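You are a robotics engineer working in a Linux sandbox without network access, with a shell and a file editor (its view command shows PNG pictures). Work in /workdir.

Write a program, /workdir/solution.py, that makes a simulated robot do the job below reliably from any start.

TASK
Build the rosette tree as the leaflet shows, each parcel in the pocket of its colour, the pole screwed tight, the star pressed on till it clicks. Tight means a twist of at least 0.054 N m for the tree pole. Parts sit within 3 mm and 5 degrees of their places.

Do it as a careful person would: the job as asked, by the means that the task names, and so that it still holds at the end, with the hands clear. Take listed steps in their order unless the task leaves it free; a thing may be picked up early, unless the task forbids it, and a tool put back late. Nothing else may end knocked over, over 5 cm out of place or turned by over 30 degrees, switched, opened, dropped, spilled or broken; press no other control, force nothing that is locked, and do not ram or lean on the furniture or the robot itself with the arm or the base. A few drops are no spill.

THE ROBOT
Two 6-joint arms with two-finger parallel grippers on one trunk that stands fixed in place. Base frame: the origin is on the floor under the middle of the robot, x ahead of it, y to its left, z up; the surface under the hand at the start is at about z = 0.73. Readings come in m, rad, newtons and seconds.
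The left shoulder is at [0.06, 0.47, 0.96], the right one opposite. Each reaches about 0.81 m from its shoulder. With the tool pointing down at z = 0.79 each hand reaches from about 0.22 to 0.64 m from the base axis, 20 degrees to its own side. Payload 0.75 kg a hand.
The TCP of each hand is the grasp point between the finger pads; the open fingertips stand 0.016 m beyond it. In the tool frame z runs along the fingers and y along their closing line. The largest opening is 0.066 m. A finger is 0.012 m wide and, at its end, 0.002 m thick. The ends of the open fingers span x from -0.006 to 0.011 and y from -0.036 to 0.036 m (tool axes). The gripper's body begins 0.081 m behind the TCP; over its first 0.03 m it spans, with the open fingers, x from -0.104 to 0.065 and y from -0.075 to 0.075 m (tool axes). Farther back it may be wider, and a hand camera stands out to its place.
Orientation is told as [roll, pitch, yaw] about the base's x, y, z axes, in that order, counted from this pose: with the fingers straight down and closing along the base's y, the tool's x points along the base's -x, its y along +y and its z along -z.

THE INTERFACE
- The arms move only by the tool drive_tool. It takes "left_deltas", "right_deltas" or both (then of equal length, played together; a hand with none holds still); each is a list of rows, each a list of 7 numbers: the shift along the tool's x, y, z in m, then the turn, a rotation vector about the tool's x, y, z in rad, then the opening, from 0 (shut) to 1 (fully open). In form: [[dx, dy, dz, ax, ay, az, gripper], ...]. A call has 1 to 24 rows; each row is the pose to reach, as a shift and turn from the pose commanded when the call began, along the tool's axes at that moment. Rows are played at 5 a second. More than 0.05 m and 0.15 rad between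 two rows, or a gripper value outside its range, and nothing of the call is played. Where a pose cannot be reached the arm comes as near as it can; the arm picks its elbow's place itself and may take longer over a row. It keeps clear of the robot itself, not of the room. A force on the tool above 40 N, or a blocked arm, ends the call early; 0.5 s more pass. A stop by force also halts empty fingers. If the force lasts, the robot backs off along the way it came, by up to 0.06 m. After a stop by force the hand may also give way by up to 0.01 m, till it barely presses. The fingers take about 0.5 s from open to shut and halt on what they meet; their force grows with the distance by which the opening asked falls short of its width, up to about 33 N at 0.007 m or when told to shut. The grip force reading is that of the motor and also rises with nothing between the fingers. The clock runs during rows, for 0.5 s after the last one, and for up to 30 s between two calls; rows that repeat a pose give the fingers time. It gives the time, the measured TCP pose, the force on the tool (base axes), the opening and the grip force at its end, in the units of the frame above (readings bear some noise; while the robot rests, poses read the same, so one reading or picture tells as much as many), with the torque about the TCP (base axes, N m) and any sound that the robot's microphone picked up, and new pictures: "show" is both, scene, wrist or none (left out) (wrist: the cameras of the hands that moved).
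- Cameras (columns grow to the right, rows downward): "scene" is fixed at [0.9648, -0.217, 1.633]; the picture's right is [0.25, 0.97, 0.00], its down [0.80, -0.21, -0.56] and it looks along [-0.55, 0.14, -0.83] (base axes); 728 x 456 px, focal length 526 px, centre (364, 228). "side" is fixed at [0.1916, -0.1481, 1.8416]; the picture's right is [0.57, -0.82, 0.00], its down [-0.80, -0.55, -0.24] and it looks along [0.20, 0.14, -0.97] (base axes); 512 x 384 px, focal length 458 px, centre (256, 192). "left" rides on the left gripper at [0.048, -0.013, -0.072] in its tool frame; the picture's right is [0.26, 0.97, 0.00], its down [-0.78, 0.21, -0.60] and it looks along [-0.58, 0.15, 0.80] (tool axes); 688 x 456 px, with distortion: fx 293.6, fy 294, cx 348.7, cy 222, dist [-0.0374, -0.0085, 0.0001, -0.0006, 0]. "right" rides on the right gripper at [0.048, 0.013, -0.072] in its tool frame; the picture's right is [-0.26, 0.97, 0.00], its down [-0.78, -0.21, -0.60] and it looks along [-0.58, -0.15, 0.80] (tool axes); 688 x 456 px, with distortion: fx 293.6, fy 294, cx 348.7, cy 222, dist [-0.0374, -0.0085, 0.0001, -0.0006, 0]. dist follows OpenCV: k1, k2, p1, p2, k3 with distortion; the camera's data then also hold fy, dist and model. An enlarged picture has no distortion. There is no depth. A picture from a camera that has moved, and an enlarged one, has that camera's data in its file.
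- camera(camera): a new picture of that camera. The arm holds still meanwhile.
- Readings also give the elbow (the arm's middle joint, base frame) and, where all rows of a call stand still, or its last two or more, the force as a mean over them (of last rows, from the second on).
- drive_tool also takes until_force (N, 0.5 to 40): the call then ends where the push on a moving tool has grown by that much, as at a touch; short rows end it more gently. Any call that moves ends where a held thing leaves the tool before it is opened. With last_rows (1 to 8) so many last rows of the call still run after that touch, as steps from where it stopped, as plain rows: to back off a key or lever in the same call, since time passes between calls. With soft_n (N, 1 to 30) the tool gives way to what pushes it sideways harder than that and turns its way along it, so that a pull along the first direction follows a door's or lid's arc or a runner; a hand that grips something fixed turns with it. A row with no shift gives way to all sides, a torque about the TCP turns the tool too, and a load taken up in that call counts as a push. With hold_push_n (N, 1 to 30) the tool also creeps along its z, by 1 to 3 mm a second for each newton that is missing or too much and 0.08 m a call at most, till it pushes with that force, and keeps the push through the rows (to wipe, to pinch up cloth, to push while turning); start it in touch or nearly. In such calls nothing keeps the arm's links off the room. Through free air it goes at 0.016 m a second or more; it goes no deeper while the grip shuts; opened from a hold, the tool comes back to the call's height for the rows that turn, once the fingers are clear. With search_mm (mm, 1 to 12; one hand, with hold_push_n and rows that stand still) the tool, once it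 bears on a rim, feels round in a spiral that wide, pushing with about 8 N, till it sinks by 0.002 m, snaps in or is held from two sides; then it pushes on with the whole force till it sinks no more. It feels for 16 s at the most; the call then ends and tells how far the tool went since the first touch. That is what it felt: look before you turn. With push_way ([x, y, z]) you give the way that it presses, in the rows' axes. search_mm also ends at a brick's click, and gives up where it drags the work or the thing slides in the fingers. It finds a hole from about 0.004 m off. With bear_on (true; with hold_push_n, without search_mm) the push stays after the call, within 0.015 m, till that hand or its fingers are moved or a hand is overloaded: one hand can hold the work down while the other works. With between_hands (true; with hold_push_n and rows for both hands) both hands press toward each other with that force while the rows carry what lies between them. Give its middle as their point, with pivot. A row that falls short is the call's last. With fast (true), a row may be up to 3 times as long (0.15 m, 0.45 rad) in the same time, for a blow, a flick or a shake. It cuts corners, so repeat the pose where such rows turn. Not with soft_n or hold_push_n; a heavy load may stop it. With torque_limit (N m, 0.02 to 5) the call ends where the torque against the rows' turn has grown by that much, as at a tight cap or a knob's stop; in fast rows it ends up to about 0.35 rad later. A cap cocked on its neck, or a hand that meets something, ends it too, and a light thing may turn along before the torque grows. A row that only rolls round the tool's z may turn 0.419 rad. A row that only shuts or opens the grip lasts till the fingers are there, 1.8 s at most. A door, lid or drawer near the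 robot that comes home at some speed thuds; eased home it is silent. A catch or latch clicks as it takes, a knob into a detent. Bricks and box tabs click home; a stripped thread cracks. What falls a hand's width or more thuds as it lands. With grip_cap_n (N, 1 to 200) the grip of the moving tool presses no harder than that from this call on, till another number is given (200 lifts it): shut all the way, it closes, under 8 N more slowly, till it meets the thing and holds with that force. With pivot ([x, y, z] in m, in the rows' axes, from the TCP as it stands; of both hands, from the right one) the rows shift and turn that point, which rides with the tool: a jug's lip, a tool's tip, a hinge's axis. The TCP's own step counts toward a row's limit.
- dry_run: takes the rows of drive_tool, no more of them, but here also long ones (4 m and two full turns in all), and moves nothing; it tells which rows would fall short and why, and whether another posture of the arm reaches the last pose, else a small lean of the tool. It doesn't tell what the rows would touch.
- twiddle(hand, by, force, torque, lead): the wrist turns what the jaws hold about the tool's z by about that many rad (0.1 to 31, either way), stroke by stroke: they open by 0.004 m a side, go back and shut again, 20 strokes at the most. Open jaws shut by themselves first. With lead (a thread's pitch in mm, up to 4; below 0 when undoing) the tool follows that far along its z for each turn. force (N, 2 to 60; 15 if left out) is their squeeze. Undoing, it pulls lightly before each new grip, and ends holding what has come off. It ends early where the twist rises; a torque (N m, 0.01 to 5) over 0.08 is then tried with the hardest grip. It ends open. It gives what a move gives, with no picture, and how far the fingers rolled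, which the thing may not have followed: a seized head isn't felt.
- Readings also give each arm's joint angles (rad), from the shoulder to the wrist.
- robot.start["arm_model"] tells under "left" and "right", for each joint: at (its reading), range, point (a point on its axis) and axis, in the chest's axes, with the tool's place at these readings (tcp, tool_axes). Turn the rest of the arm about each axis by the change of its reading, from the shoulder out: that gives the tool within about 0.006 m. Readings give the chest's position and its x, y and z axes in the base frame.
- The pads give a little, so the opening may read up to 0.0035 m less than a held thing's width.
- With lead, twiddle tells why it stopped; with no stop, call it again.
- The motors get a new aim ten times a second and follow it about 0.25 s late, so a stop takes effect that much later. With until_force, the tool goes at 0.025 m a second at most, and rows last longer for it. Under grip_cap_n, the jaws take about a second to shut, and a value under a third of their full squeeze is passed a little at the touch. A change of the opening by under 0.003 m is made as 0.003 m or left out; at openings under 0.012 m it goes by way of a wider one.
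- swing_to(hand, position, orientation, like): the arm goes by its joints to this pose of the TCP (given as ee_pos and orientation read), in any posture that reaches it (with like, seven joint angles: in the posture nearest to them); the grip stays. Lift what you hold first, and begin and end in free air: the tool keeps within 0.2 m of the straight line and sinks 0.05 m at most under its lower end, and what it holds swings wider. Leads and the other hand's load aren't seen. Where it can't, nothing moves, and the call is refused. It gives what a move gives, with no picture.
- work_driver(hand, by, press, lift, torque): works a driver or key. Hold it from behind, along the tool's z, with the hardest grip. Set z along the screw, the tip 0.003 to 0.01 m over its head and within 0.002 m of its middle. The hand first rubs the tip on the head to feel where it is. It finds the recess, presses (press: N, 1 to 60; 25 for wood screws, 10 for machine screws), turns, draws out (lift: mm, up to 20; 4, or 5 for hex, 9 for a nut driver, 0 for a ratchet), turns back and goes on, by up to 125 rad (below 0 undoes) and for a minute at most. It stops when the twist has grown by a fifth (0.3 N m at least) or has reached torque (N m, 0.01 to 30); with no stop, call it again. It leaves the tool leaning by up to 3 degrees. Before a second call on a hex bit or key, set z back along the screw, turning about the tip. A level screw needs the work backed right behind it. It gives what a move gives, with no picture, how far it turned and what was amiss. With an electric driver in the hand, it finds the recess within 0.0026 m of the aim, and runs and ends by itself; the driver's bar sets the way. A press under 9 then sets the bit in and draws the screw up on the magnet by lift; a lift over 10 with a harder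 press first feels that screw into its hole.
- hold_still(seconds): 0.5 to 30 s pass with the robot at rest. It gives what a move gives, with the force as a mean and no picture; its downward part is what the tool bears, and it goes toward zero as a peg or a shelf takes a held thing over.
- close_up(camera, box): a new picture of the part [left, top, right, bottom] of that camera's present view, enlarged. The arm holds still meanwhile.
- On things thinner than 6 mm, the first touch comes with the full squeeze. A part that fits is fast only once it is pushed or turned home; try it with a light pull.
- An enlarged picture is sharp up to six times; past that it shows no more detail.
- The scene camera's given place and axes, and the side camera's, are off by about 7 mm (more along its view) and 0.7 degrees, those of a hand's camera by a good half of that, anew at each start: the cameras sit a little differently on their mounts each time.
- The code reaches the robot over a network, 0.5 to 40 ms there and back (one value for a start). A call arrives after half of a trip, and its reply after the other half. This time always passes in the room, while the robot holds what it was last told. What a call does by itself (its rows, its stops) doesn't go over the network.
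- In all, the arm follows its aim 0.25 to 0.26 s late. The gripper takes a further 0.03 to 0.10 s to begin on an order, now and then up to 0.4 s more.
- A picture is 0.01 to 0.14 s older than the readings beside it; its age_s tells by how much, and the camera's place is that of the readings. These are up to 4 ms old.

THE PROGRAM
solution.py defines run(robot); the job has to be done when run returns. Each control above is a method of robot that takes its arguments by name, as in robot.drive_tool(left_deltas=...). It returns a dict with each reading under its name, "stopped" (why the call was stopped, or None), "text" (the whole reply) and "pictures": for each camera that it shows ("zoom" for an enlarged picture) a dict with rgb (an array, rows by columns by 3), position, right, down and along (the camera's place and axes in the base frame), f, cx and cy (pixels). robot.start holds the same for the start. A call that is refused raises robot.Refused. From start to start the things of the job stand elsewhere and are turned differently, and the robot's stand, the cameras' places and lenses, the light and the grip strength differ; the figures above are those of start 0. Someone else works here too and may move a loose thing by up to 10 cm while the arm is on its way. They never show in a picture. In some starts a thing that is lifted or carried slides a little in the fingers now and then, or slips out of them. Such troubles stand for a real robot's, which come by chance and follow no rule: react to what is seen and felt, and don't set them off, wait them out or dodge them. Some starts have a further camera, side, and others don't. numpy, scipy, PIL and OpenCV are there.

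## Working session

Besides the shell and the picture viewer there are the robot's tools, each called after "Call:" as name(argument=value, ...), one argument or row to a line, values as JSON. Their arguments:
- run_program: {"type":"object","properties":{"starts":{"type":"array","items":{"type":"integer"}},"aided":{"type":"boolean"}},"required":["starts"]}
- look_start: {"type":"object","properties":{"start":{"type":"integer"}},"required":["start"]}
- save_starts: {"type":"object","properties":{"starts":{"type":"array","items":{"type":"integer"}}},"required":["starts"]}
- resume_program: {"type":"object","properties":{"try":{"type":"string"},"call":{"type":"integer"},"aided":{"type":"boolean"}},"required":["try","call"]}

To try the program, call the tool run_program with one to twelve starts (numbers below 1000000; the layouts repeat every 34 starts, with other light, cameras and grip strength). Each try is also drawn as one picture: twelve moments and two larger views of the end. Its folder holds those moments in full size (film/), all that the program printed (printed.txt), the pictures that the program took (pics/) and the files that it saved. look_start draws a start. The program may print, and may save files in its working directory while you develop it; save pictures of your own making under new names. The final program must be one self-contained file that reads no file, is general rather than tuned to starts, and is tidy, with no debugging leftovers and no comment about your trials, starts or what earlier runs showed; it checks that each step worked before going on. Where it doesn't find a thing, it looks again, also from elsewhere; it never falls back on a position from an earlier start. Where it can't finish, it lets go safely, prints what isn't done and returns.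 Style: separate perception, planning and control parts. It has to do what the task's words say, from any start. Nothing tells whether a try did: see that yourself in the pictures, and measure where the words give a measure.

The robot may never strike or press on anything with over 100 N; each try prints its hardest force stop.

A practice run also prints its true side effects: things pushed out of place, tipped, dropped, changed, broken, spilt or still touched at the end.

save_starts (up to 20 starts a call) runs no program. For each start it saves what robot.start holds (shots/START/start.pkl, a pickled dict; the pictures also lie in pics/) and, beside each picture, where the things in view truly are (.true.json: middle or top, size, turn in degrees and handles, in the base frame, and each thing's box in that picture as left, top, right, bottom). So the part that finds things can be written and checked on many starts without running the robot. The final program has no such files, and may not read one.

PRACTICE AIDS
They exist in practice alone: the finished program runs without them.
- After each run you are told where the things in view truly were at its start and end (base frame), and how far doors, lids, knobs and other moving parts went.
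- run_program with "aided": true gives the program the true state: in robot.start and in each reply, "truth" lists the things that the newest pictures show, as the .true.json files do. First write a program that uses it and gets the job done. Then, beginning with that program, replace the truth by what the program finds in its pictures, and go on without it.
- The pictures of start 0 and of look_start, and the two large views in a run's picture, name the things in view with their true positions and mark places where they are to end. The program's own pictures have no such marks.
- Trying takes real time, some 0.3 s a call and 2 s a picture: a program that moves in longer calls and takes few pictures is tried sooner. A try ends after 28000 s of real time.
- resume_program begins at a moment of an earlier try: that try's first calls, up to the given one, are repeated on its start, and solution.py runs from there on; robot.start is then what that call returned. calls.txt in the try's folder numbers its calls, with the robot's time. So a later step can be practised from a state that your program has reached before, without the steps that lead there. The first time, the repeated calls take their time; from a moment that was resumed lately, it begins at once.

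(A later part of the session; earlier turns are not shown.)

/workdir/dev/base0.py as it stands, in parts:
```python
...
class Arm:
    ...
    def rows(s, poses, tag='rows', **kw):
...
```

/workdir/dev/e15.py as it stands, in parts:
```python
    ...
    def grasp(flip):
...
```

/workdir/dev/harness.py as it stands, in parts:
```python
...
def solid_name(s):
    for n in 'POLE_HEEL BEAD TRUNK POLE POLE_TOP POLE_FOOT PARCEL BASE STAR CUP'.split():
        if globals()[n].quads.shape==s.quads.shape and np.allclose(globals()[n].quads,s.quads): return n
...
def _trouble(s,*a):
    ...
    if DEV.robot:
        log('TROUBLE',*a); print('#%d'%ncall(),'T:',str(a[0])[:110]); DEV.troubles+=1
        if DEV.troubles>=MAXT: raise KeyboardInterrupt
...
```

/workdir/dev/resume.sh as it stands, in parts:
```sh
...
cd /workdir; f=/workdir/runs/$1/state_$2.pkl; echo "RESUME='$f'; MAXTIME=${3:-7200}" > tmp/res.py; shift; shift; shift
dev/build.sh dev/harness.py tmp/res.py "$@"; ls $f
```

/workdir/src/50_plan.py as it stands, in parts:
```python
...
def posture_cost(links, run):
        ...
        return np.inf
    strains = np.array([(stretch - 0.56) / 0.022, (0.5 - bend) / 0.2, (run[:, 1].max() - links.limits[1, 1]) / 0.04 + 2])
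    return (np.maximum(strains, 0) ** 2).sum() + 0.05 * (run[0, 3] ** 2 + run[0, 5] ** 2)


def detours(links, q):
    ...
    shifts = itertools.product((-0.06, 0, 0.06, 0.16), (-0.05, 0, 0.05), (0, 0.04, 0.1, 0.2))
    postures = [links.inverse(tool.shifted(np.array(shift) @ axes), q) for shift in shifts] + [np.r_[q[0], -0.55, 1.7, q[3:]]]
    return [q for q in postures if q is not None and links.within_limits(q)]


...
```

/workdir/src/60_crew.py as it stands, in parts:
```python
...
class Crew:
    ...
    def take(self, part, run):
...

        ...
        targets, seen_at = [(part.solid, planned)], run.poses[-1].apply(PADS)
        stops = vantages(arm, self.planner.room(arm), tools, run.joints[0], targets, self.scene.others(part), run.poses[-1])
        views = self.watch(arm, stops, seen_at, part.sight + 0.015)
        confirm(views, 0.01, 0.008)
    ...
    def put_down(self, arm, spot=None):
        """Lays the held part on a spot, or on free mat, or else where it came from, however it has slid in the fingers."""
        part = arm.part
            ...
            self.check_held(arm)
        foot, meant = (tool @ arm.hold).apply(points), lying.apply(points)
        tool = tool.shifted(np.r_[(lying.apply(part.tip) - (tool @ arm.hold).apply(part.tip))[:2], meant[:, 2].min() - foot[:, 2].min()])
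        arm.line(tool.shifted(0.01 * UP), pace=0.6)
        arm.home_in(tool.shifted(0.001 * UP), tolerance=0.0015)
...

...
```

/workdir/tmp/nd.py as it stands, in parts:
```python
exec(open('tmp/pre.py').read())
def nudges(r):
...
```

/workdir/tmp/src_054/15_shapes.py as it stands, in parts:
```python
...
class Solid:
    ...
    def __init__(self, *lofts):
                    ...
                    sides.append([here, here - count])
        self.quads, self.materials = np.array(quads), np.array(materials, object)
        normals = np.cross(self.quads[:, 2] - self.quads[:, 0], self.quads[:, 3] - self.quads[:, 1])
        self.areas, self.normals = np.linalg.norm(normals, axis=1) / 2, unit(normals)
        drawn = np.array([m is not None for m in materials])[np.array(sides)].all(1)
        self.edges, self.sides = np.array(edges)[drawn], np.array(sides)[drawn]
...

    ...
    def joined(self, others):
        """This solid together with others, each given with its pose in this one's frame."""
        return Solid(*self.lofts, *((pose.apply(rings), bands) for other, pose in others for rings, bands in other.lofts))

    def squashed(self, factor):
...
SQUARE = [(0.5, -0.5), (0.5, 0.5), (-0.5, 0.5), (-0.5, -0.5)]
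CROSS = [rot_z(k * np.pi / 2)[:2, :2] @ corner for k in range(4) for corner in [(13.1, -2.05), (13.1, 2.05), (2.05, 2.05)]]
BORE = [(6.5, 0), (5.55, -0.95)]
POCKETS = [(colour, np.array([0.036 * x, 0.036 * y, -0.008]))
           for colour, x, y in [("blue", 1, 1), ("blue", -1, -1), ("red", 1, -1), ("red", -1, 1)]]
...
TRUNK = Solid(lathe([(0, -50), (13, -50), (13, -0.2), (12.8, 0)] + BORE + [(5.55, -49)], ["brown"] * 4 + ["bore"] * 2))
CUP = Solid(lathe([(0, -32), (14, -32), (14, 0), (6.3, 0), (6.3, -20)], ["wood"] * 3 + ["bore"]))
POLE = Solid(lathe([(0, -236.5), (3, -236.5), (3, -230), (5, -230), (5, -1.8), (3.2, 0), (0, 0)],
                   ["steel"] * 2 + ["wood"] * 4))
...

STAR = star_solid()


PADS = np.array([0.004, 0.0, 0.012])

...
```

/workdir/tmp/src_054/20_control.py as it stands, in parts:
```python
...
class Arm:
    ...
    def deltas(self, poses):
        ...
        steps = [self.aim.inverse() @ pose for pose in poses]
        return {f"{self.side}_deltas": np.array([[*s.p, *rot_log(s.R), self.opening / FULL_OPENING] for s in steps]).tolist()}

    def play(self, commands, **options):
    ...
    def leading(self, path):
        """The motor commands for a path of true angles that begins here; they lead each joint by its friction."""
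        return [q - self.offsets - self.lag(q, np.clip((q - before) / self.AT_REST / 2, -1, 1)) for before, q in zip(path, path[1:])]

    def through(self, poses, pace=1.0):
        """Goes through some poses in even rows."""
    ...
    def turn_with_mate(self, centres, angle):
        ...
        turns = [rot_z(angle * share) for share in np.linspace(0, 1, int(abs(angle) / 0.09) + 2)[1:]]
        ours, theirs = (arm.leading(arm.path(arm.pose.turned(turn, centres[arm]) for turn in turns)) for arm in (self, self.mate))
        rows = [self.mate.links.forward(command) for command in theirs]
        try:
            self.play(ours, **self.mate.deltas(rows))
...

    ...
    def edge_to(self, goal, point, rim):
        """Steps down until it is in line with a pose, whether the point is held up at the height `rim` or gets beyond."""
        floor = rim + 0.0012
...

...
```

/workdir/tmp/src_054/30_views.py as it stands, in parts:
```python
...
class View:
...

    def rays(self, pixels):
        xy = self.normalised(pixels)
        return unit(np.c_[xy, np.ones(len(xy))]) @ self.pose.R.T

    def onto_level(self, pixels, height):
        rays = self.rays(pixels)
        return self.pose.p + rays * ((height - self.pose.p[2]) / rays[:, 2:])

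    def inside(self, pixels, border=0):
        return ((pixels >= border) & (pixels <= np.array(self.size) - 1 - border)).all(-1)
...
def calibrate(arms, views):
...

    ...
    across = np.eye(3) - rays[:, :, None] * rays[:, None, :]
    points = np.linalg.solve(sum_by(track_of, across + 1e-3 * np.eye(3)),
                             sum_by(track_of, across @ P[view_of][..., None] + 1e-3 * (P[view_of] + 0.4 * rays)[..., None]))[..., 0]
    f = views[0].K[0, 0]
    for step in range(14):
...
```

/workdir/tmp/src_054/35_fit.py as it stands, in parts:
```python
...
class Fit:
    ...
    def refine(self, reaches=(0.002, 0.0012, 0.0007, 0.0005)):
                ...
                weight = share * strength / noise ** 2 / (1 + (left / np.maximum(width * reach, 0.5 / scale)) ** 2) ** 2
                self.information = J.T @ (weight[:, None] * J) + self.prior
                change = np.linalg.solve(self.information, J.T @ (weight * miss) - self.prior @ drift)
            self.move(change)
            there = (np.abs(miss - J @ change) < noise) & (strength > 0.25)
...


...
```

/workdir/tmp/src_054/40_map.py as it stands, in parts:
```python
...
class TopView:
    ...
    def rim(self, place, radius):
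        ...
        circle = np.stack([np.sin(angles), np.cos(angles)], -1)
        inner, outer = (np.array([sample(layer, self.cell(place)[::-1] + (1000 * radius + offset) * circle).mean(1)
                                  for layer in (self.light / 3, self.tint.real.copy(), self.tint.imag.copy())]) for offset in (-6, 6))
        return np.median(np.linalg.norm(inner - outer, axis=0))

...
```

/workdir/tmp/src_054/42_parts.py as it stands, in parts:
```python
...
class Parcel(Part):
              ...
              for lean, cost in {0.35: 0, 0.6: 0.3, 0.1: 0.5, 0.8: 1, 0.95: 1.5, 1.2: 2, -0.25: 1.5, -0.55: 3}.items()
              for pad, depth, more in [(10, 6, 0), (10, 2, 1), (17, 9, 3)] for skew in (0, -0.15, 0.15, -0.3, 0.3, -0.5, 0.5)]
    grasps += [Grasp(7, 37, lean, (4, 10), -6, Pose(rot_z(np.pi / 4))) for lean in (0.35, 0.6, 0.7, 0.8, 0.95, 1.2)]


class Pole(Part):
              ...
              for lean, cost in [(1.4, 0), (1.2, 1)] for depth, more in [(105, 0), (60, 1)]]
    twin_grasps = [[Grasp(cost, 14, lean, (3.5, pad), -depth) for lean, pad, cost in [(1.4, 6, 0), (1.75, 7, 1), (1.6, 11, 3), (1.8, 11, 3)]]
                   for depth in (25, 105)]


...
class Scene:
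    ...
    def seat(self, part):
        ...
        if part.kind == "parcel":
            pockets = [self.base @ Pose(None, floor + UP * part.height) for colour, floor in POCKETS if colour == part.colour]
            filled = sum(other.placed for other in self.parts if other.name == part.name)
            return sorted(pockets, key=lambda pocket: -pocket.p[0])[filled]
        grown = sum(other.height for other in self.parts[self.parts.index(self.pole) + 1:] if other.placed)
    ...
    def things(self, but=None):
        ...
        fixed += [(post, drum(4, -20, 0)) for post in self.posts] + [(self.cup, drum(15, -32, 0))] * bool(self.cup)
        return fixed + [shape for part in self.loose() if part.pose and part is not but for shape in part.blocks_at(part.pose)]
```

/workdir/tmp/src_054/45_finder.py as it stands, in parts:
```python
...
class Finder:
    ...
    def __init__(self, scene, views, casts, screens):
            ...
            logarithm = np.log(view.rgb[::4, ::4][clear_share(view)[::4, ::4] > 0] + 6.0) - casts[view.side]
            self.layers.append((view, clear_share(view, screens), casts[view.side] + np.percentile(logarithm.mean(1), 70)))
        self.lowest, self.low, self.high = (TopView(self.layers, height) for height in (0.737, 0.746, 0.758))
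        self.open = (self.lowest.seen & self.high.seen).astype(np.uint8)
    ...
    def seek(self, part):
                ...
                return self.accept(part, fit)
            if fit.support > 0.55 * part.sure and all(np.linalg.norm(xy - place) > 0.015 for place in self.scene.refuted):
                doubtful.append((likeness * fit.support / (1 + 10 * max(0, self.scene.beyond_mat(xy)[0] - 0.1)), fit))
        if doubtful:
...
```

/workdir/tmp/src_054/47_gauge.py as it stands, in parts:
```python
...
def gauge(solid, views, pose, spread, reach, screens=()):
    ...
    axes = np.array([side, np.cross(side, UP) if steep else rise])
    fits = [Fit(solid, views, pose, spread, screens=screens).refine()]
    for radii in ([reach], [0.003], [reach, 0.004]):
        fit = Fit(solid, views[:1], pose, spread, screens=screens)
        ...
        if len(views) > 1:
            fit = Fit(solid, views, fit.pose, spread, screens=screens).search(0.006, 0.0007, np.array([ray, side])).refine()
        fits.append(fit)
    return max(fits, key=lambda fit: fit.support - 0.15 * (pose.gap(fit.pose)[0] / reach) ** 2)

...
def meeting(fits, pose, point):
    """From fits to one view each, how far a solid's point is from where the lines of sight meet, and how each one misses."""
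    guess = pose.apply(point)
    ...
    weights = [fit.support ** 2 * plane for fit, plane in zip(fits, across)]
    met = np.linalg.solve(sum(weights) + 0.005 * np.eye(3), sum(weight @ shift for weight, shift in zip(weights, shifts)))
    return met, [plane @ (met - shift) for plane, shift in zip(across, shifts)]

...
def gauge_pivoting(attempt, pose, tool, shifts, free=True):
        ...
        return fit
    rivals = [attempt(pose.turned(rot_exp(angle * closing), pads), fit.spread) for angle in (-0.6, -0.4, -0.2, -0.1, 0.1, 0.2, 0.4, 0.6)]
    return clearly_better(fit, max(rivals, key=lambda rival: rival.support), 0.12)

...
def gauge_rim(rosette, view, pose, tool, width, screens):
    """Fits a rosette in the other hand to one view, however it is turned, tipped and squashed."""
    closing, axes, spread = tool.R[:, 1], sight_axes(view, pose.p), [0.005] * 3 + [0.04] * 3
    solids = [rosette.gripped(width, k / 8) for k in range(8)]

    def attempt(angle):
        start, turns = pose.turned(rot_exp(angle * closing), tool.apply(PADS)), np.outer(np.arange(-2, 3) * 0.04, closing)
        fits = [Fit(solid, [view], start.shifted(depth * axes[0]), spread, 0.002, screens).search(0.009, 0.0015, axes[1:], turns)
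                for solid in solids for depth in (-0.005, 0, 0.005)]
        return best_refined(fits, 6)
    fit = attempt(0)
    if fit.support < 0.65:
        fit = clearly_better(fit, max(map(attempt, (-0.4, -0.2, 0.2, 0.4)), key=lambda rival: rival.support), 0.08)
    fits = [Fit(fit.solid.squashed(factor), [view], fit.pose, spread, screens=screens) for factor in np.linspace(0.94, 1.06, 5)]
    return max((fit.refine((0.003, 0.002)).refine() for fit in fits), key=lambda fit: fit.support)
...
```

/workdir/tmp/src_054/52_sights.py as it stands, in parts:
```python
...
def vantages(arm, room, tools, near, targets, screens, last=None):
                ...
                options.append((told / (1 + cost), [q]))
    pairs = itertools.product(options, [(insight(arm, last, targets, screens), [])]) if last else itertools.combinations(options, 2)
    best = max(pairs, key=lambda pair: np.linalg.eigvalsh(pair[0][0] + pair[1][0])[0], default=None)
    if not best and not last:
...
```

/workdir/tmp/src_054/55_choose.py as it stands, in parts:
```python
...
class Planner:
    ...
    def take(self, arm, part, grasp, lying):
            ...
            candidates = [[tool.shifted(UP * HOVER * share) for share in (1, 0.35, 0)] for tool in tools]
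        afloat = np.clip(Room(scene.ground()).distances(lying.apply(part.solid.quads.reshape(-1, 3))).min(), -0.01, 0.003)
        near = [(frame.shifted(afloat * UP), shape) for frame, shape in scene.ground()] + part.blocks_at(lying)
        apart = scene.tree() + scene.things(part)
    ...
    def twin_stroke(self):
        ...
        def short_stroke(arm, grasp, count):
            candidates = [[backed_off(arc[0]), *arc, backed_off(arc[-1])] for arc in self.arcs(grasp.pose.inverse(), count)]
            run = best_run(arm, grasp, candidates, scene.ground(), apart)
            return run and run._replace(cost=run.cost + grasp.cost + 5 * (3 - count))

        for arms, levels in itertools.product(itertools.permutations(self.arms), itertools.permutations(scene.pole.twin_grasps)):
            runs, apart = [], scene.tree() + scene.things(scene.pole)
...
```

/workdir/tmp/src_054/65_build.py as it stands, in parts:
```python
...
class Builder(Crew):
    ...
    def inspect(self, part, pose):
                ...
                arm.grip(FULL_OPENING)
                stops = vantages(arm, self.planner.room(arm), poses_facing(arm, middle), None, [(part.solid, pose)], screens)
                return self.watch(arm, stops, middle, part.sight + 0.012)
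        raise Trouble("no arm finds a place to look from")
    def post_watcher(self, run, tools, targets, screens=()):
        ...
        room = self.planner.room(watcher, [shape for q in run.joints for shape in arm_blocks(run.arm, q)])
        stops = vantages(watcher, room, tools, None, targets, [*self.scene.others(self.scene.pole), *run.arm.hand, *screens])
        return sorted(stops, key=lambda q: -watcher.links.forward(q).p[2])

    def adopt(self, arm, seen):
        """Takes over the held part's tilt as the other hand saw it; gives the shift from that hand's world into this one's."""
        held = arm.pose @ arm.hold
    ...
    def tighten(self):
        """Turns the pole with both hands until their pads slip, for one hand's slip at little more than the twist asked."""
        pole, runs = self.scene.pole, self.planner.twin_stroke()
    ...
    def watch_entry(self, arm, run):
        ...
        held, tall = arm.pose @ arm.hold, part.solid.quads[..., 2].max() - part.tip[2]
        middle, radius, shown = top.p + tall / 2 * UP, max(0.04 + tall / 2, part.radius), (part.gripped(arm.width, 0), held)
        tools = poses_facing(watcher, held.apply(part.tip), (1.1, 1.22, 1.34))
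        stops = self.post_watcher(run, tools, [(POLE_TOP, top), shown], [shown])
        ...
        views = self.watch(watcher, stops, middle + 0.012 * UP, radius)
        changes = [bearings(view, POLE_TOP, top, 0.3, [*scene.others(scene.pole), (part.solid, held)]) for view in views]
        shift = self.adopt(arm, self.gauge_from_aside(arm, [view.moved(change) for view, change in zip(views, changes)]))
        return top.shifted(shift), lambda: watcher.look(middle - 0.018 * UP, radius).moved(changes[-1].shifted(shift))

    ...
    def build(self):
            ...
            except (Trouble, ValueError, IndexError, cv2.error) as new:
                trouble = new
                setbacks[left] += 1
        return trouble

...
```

```bash
cd /workdir; cat > tmp/e.py <<'E'
exec(open('tmp/sub.py').read())
sub('src/15_shapes.py',
'''        self.quads, self.materials = np.array(quads), np.array(materials, object)
        normals = np.cross(self.quads[:, 2] - self.quads[:, 0], self.quads[:, 3] - self.quads[:, 1])
        self.areas, self.normals = np.linalg.norm(normals, axis=1) / 2, unit(normals)
''','''        self.quads = np.array(quads)
        self.normals = unit(np.cross(self.quads[:, 2] - self.quads[:, 0], self.quads[:, 3] - self.quads[:, 1]))
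''',
'''        return Solid(*self.lofts, *((pose.apply(rings), bands) for other, pose in others for rings, bands in other.lofts))
''','''        lofts = [(pose.apply(rings), bands) for other, pose in others for rings, bands in other.lofts]
        return Solid(*self.lofts, *lofts)
''',
'''CROSS = [rot_z(k * np.pi / 2)[:2, :2] @ corner for k in range(4) for corner in [(13.1, -2.05), (13.1, 2.05), (2.05, 2.05)]]
''','''CROSS = [rot_z(k * np.pi / 2)[:2, :2] @ corner
         for k in range(4) for corner in [(13.1, -2.05), (13.1, 2.05), (2.05, 2.05)]]
''',
'''CUP = Solid(lathe([(0, -32), (14, -32), (14, 0), (6.3, 0), (6.3, -20)], ["wood"] * 3 + ["bore"]))
''','',
'''STAR = star_solid()


PADS''','''STAR = star_solid()
PADS''')
sub('src/20_control.py',
'''        return {f"{self.side}_deltas": np.array([[*s.p, *rot_log(s.R), self.opening / FULL_OPENING] for s in steps]).tolist()}
''','''        rows = np.array([[*step.p, *rot_log(step.R), self.opening / FULL_OPENING] for step in steps])
        return {f"{self.side}_deltas": rows.tolist()}
''',
'''        return [q - self.offsets - self.lag(q, np.clip((q - before) / self.AT_REST / 2, -1, 1)) for before, q in zip(path, path[1:])]
''','''        return [q - self.offsets - self.lag(q, np.clip((q - before) / self.AT_REST / 2, -1, 1))
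                for before, q in zip(path, path[1:])]
''',
'''        ours, theirs = (arm.leading(arm.path(arm.pose.turned(turn, centres[arm]) for turn in turns)) for arm in (self, self.mate))
''','''        ours, theirs = (arm.leading(arm.path(arm.pose.turned(turn, centres[arm]) for turn in turns))
                        for arm in (self, self.mate))
''',
'''"""Steps down until it is in line with a pose, whether the point is held up at the height `rim` or gets beyond."""''',
'''"""Steps down until it is in line with a pose, whether or not a rim at some height holds the point up."""''')
sub('src/30_views.py',
'''    def rays(self, pixels):
        xy = self.normalised(pixels)
        return unit(np.c_[xy, np.ones(len(xy))]) @ self.pose.R.T

    def onto_level(self, pixels, height):
        rays = self.rays(pixels)
        return self.pose.p + rays * ((height - self.pose.p[2]) / rays[:, 2:])

''','',
'''    points = np.linalg.solve(sum_by(track_of, across + 1e-3 * np.eye(3)),
                             sum_by(track_of, across @ P[view_of][..., None] + 1e-3 * (P[view_of] + 0.4 * rays)[..., None]))[..., 0]
''','''    pulls = across @ P[view_of][..., None] + 1e-3 * (P[view_of] + 0.4 * rays)[..., None]
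    points = np.linalg.solve(sum_by(track_of, across + 1e-3 * np.eye(3)), sum_by(track_of, pulls))[..., 0]
''')
sub('src/35_fit.py',
'''                self.information = J.T @ (weight[:, None] * J) + self.prior
                change = np.linalg.solve(self.information, J.T @ (weight * miss) - self.prior @ drift)
''','''                information = J.T @ (weight[:, None] * J) + self.prior
                change = np.linalg.solve(information, J.T @ (weight * miss) - self.prior @ drift)
''')
sub('src/40_map.py',
'''        inner, outer = (np.array([sample(layer, self.cell(place)[::-1] + (1000 * radius + offset) * circle).mean(1)
                                  for layer in (self.light / 3, self.tint.real.copy(), self.tint.imag.copy())]) for offset in (-6, 6))
''','''        layers = self.light / 3, self.tint.real.copy(), self.tint.imag.copy()
        inner, outer = (np.array([sample(layer, self.cell(place)[::-1] + (1000 * radius + offset) * circle).mean(1)
                                  for layer in layers]) for offset in (-6, 6))
''')
sub('src/42_parts.py',
'''(17, 9, 3)] for skew in''','''(17, 9, 3)]
              for skew in''',
'''-depth) for lean, pad, cost in [(1.4, 6, 0), (1.75, 7, 1), (1.6, 11, 3), (1.8, 11, 3)]]
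''','''-depth)
                    for lean, pad, cost in [(1.4, 6, 0), (1.75, 7, 1), (1.6, 11, 3), (1.8, 11, 3)]]
''',
'''            pockets = [self.base @ Pose(None, floor + UP * part.height) for colour, floor in POCKETS if colour == part.colour]
''','''            pockets = [self.base @ Pose(None, floor + UP * part.height)
                       for colour, floor in POCKETS if colour == part.colour]
''',
'''        return fixed + [shape for part in self.loose() if part.pose and part is not but for shape in part.blocks_at(part.pose)]
''','''        lying = [part for part in self.loose() if part.pose and part is not but]
        return fixed + [shape for part in lying for shape in part.blocks_at(part.pose)]
''')
sub('src/45_finder.py',
'''            self.layers.append((view, clear_share(view, screens), casts[view.side] + np.percentile(logarithm.mean(1), 70)))
''','''            grey = casts[view.side] + np.percentile(logarithm.mean(1), 70)
            self.layers.append((view, clear_share(view, screens), grey))
''',
'''            if fit.support > 0.55 * part.sure and all(np.linalg.norm(xy - place) > 0.015 for place in self.scene.refuted):
''','''            refuted = any(np.linalg.norm(xy - place) <= 0.015 for place in self.scene.refuted)
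            if fit.support > 0.55 * part.sure and not refuted:
''')
sub('src/47_gauge.py',
'''            fit = Fit(solid, views, fit.pose, spread, screens=screens).search(0.006, 0.0007, np.array([ray, side])).refine()
''','''            fit = Fit(solid, views, fit.pose, spread, screens=screens)
            fit.search(0.006, 0.0007, np.array([ray, side])).refine()
''',
'''"""From fits to one view each, how far a solid's point is from where the lines of sight meet, and how each one misses."""''',
'''"""From fits to one view each: the way from a solid's point to where the lines of sight meet, and their misses."""''',
'''    met = np.linalg.solve(sum(weights) + 0.005 * np.eye(3), sum(weight @ shift for weight, shift in zip(weights, shifts)))
''','''    pull = sum(weight @ shift for weight, shift in zip(weights, shifts))
    met = np.linalg.solve(sum(weights) + 0.005 * np.eye(3), pull)
''',
'''pads), fit.spread) for angle in (-0.6''','''pads), fit.spread)
              for angle in (-0.6''',
'''    closing, axes, spread = tool.R[:, 1], sight_axes(view, pose.p), [0.005] * 3 + [0.04] * 3
    solids = [rosette.gripped(width, k / 8) for k in range(8)]
''','''    closing, axes, spread = tool.R[:, 1], sight_axes(view, pose.p), [0.005] * 3 + [0.04] * 3
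    solids, turns = [rosette.gripped(width, k / 8) for k in range(8)], np.outer(np.arange(-2, 3) * 0.04, closing)
''',
'''        start, turns = pose.turned(rot_exp(angle * closing), tool.apply(PADS)), np.outer(np.arange(-2, 3) * 0.04, closing)
        fits = [Fit(solid, [view], start.shifted(depth * axes[0]), spread, 0.002, screens).search(0.009, 0.0015, axes[1:], turns)
                for solid in solids for depth in (-0.005, 0, 0.005)]
        return best_refined(fits, 6)
''','''        start = pose.turned(rot_exp(angle * closing), tool.apply(PADS))
        fits = [Fit(solid, [view], start.shifted(depth * axes[0]), spread, 0.002, screens)
                for solid in solids for depth in (-0.005, 0, 0.005)]
        return best_refined([fit.search(0.009, 0.0015, axes[1:], turns) for fit in fits], 6)
''',
'''spread, screens=screens) for factor in np.linspace(0.94, 1.06, 5)]''','''spread, screens=screens)
            for factor in np.linspace(0.94, 1.06, 5)]''')
sub('src/50_plan.py',
'''    strains = np.array([(stretch - 0.56) / 0.022, (0.5 - bend) / 0.2, (run[:, 1].max() - links.limits[1, 1]) / 0.04 + 2])
''','''    stoop = run[:, 1].max() - links.limits[1, 1]
    strains = np.array([(stretch - 0.56) / 0.022, (0.5 - bend) / 0.2, stoop / 0.04 + 2])
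''',
'''for shift in shifts] + [np.r_[q[0], -0.55, 1.7, q[3:]]]
''','''for shift in shifts]
    postures.append(np.r_[q[0], -0.55, 1.7, q[3:]])
''')
sub('src/52_sights.py',
'''    pairs = itertools.product(options, [(insight(arm, last, targets, screens), [])]) if last else itertools.combinations(options, 2)
''','''    if last:
        pairs = itertools.product(options, [(insight(arm, last, targets, screens), [])])
    else:
        pairs = itertools.combinations(options, 2)
''')
sub('src/55_choose.py',
'''        afloat = np.clip(Room(scene.ground()).distances(lying.apply(part.solid.quads.reshape(-1, 3))).min(), -0.01, 0.003)
''','''        corners = lying.apply(part.solid.quads.reshape(-1, 3))
        afloat = np.clip(Room(scene.ground()).distances(corners).min(), -0.01, 0.003)
''',
'''            candidates = [[backed_off(arc[0]), *arc, backed_off(arc[-1])] for arc in self.arcs(grasp.pose.inverse(), count)]
''','''            arcs = self.arcs(grasp.pose.inverse(), count)
            candidates = [[backed_off(arc[0]), *arc, backed_off(arc[-1])] for arc in arcs]
''',
'''itertools.product(itertools.permutations(self.arms), itertools.permutations(scene.pole.twin_grasps)):''',
'''itertools.product(*map(itertools.permutations, (self.arms, scene.pole.twin_grasps))):''')
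sub('src/60_crew.py',
'''        stops = vantages(arm, self.planner.room(arm), tools, run.joints[0], targets, self.scene.others(part), run.poses[-1])
''','''        room, screens = self.planner.room(arm), self.scene.others(part)
        stops = vantages(arm, room, tools, run.joints[0], targets, screens, run.poses[-1])
''',
'''"""Lays the held part on a spot, or on free mat, or else where it came from, however it has slid in the fingers."""''',
'''"""Lays the held part on a spot, on free mat, or else where it came from, however it has slid in the hand."""''',
'''        foot, meant = (tool @ arm.hold).apply(points), lying.apply(points)
        tool = tool.shifted(np.r_[(lying.apply(part.tip) - (tool @ arm.hold).apply(part.tip))[:2], meant[:, 2].min() - foot[:, 2].min()])
''','''        held = tool @ arm.hold
        drop = lying.apply(points)[:, 2].min() - held.apply(points)[:, 2].min()
        tool = tool.shifted(np.r_[(lying.apply(part.tip) - held.apply(part.tip))[:2], drop])
''')
sub('src/65_build.py',
'''                stops = vantages(arm, self.planner.room(arm), poses_facing(arm, middle), None, [(part.solid, pose)], screens)
''','''                room, tools = self.planner.room(arm), poses_facing(arm, middle)
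                stops = vantages(arm, room, tools, None, [(part.solid, pose)], screens)
''',
'''        stops = vantages(watcher, room, tools, None, targets, [*self.scene.others(self.scene.pole), *run.arm.hand, *screens])
''','''        screens = [*self.scene.others(self.scene.pole), *run.arm.hand, *screens]
        stops = vantages(watcher, room, tools, None, targets, screens)
''',
'''"""Takes over the held part's tilt as the other hand saw it; gives the shift from that hand's world into this one's."""''',
'''"""Takes over the held part's tilt as the other hand saw it; gives the shift from that hand's world to this."""''',
'''"""Turns the pole with both hands until their pads slip, for one hand's slip at little more than the twist asked."""''',
'''"""Turns the pole until the pads of both hands slip, where both can reach it; that doubles one hand's twist."""''',
'''        middle, radius, shown = top.p + tall / 2 * UP, max(0.04 + tall / 2, part.radius), (part.gripped(arm.width, 0), held)
''','''        middle, radius = top.p + tall / 2 * UP, max(0.04 + tall / 2, part.radius)
        shown, screens = (part.gripped(arm.width, 0), held), [*scene.others(scene.pole), (part.solid, held)]
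''',
'''        changes = [bearings(view, POLE_TOP, top, 0.3, [*scene.others(scene.pole), (part.solid, held)]) for view in views]
        shift = self.adopt(arm, self.gauge_from_aside(arm, [view.moved(change) for view, change in zip(views, changes)]))
''','''        changes = [bearings(view, POLE_TOP, top, 0.3, screens) for view in views]
        views = [view.moved(change) for view, change in zip(views, changes)]
        shift = self.adopt(arm, self.gauge_from_aside(arm, views))
''',
'''                trouble = new
                setbacks[left] += 1
''','''                print(f"Setback: {new}.")
                trouble = new
                setbacks[left] += 1
''')
sub('dev/harness.py'," STAR CUP'"," STAR'","log('TROUBLE',*a); print('#%d'%ncall(),'T:',str(a[0])[:110]); DEV","log('TROUBLE',*a); DEV")
s=open('tmp/pre.py').read()
s+='''def _rays(self, pixels):
    xy = self.normalised(pixels); return unit(np.c_[xy, np.ones(len(xy))]) @ self.pose.R.T
def _onto(self, pixels, height):
    rays = self.rays(pixels); return self.pose.p + rays * ((height - self.pose.p[2]) / rays[:, 2:])
View.rays=_rays; View.onto_level=_onto
'''
open('tmp/pre.py','w').write(s)
E
python3 tmp/e.py; awk 'length>120 {print FILENAME":"FNR": "$0}' src/*.py; dev/build.sh dev/harness.py; cat tmp/d3.py | head; OMP_NUM_THREADS=1 python3 tmp/mock.py 2 | cut -c1-200; ls tmp/*.py | tr '\n' ' '
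```

```text
exec(open('tmp/gv.py').read())
def state(r,c=None):
    fs=sorted(glob.glob(rundir(r)+'/state_*.pkl'),key=lambda f:int(f.split('_')[-1][:-4]))
    return pickle.load(open(fs[0] if c is None else rundir(r)+f'/state_{c}.pkl','rb'))[0]
def refind(r,c,verbose=()):
    b=state(r); V=pickle.load(open(rundir(r)+f'/survey_{c}.pkl','rb'))
    for v in V: v.screens=[(fingers(v.width),v.tool)]
    S=Scene(); S.leaflet,S.mat,S.base=b.scene.leaflet,b.scene.mat,b.scene.base
    F=Finder(S,V,b.casts,S.screens()); F.tried=[]
    bf=globals()['best_fit']
   twin [ 0.5227 -0.0101] [('left', '0.0 l1.40 n3', -45, '0.89'), ('right', '0.2 l1.40 n3', 90, '0.97')] 1.0s
2 left 0 calls 1007 cpu 70 sep 42 86 dist 15 27 foot [[84, 40, 20]] blup:R10*
   mat [[0.296, -0.354], [0.846, 0.336]] out: [] len 8.4 edge 0.09 top 1.14
tmp/a1.py tmp/a2.py tmp/a3.py tmp/a4.py tmp/a5.py tmp/a6.py tmp/a7.py tmp/ba2.py tmp/cov.py tmp/d0.py tmp/d1.py tmp/d2.py tmp/d3.py tmp/d4.py tmp/d5.py tmp/e.py tmp/ev_rim.py tmp/ev_shown.py tmp/g1.py tmp/gm.py tmp/gv.py tmp/h1.py tmp/h2.py tmp/h3.py tmp/mem.py tmp/mk_tracks.py tmp/mkscenes.py tmp/mock.py tmp/nd.py tmp/nl.py tmp/ortho.py tmp/p1.py tmp/p2.py tmp/pg.py tmp/pl.py tmp/pl2.py tmp/pl3.py tmp/pl4.py tmp/pl5.py tmp/pl6.py tmp/pl7.py tmp/pre.py tmp/prep.py tmp/q1.py tmp/q2.py tmp/q3.py tmp/q4.py tmp/q5.py tmp/q6.py tmp/r1.py tmp/r2.py tmp/r3.py tmp/r4.py tmp/rb.py tmp/res.py tmp/rv.py tmp/show.py tmp/sub.py tmp/t.py tmp/t1.py tmp/t2.py tmp/t3.py tmp/t4.py tmp/t5.py tmp/t6.py tmp/th.py tmp/uw.py tmp/uw2.py tmp/w1.py tmp/w2.py tmp/why.py tmp/x_tq.py 
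```

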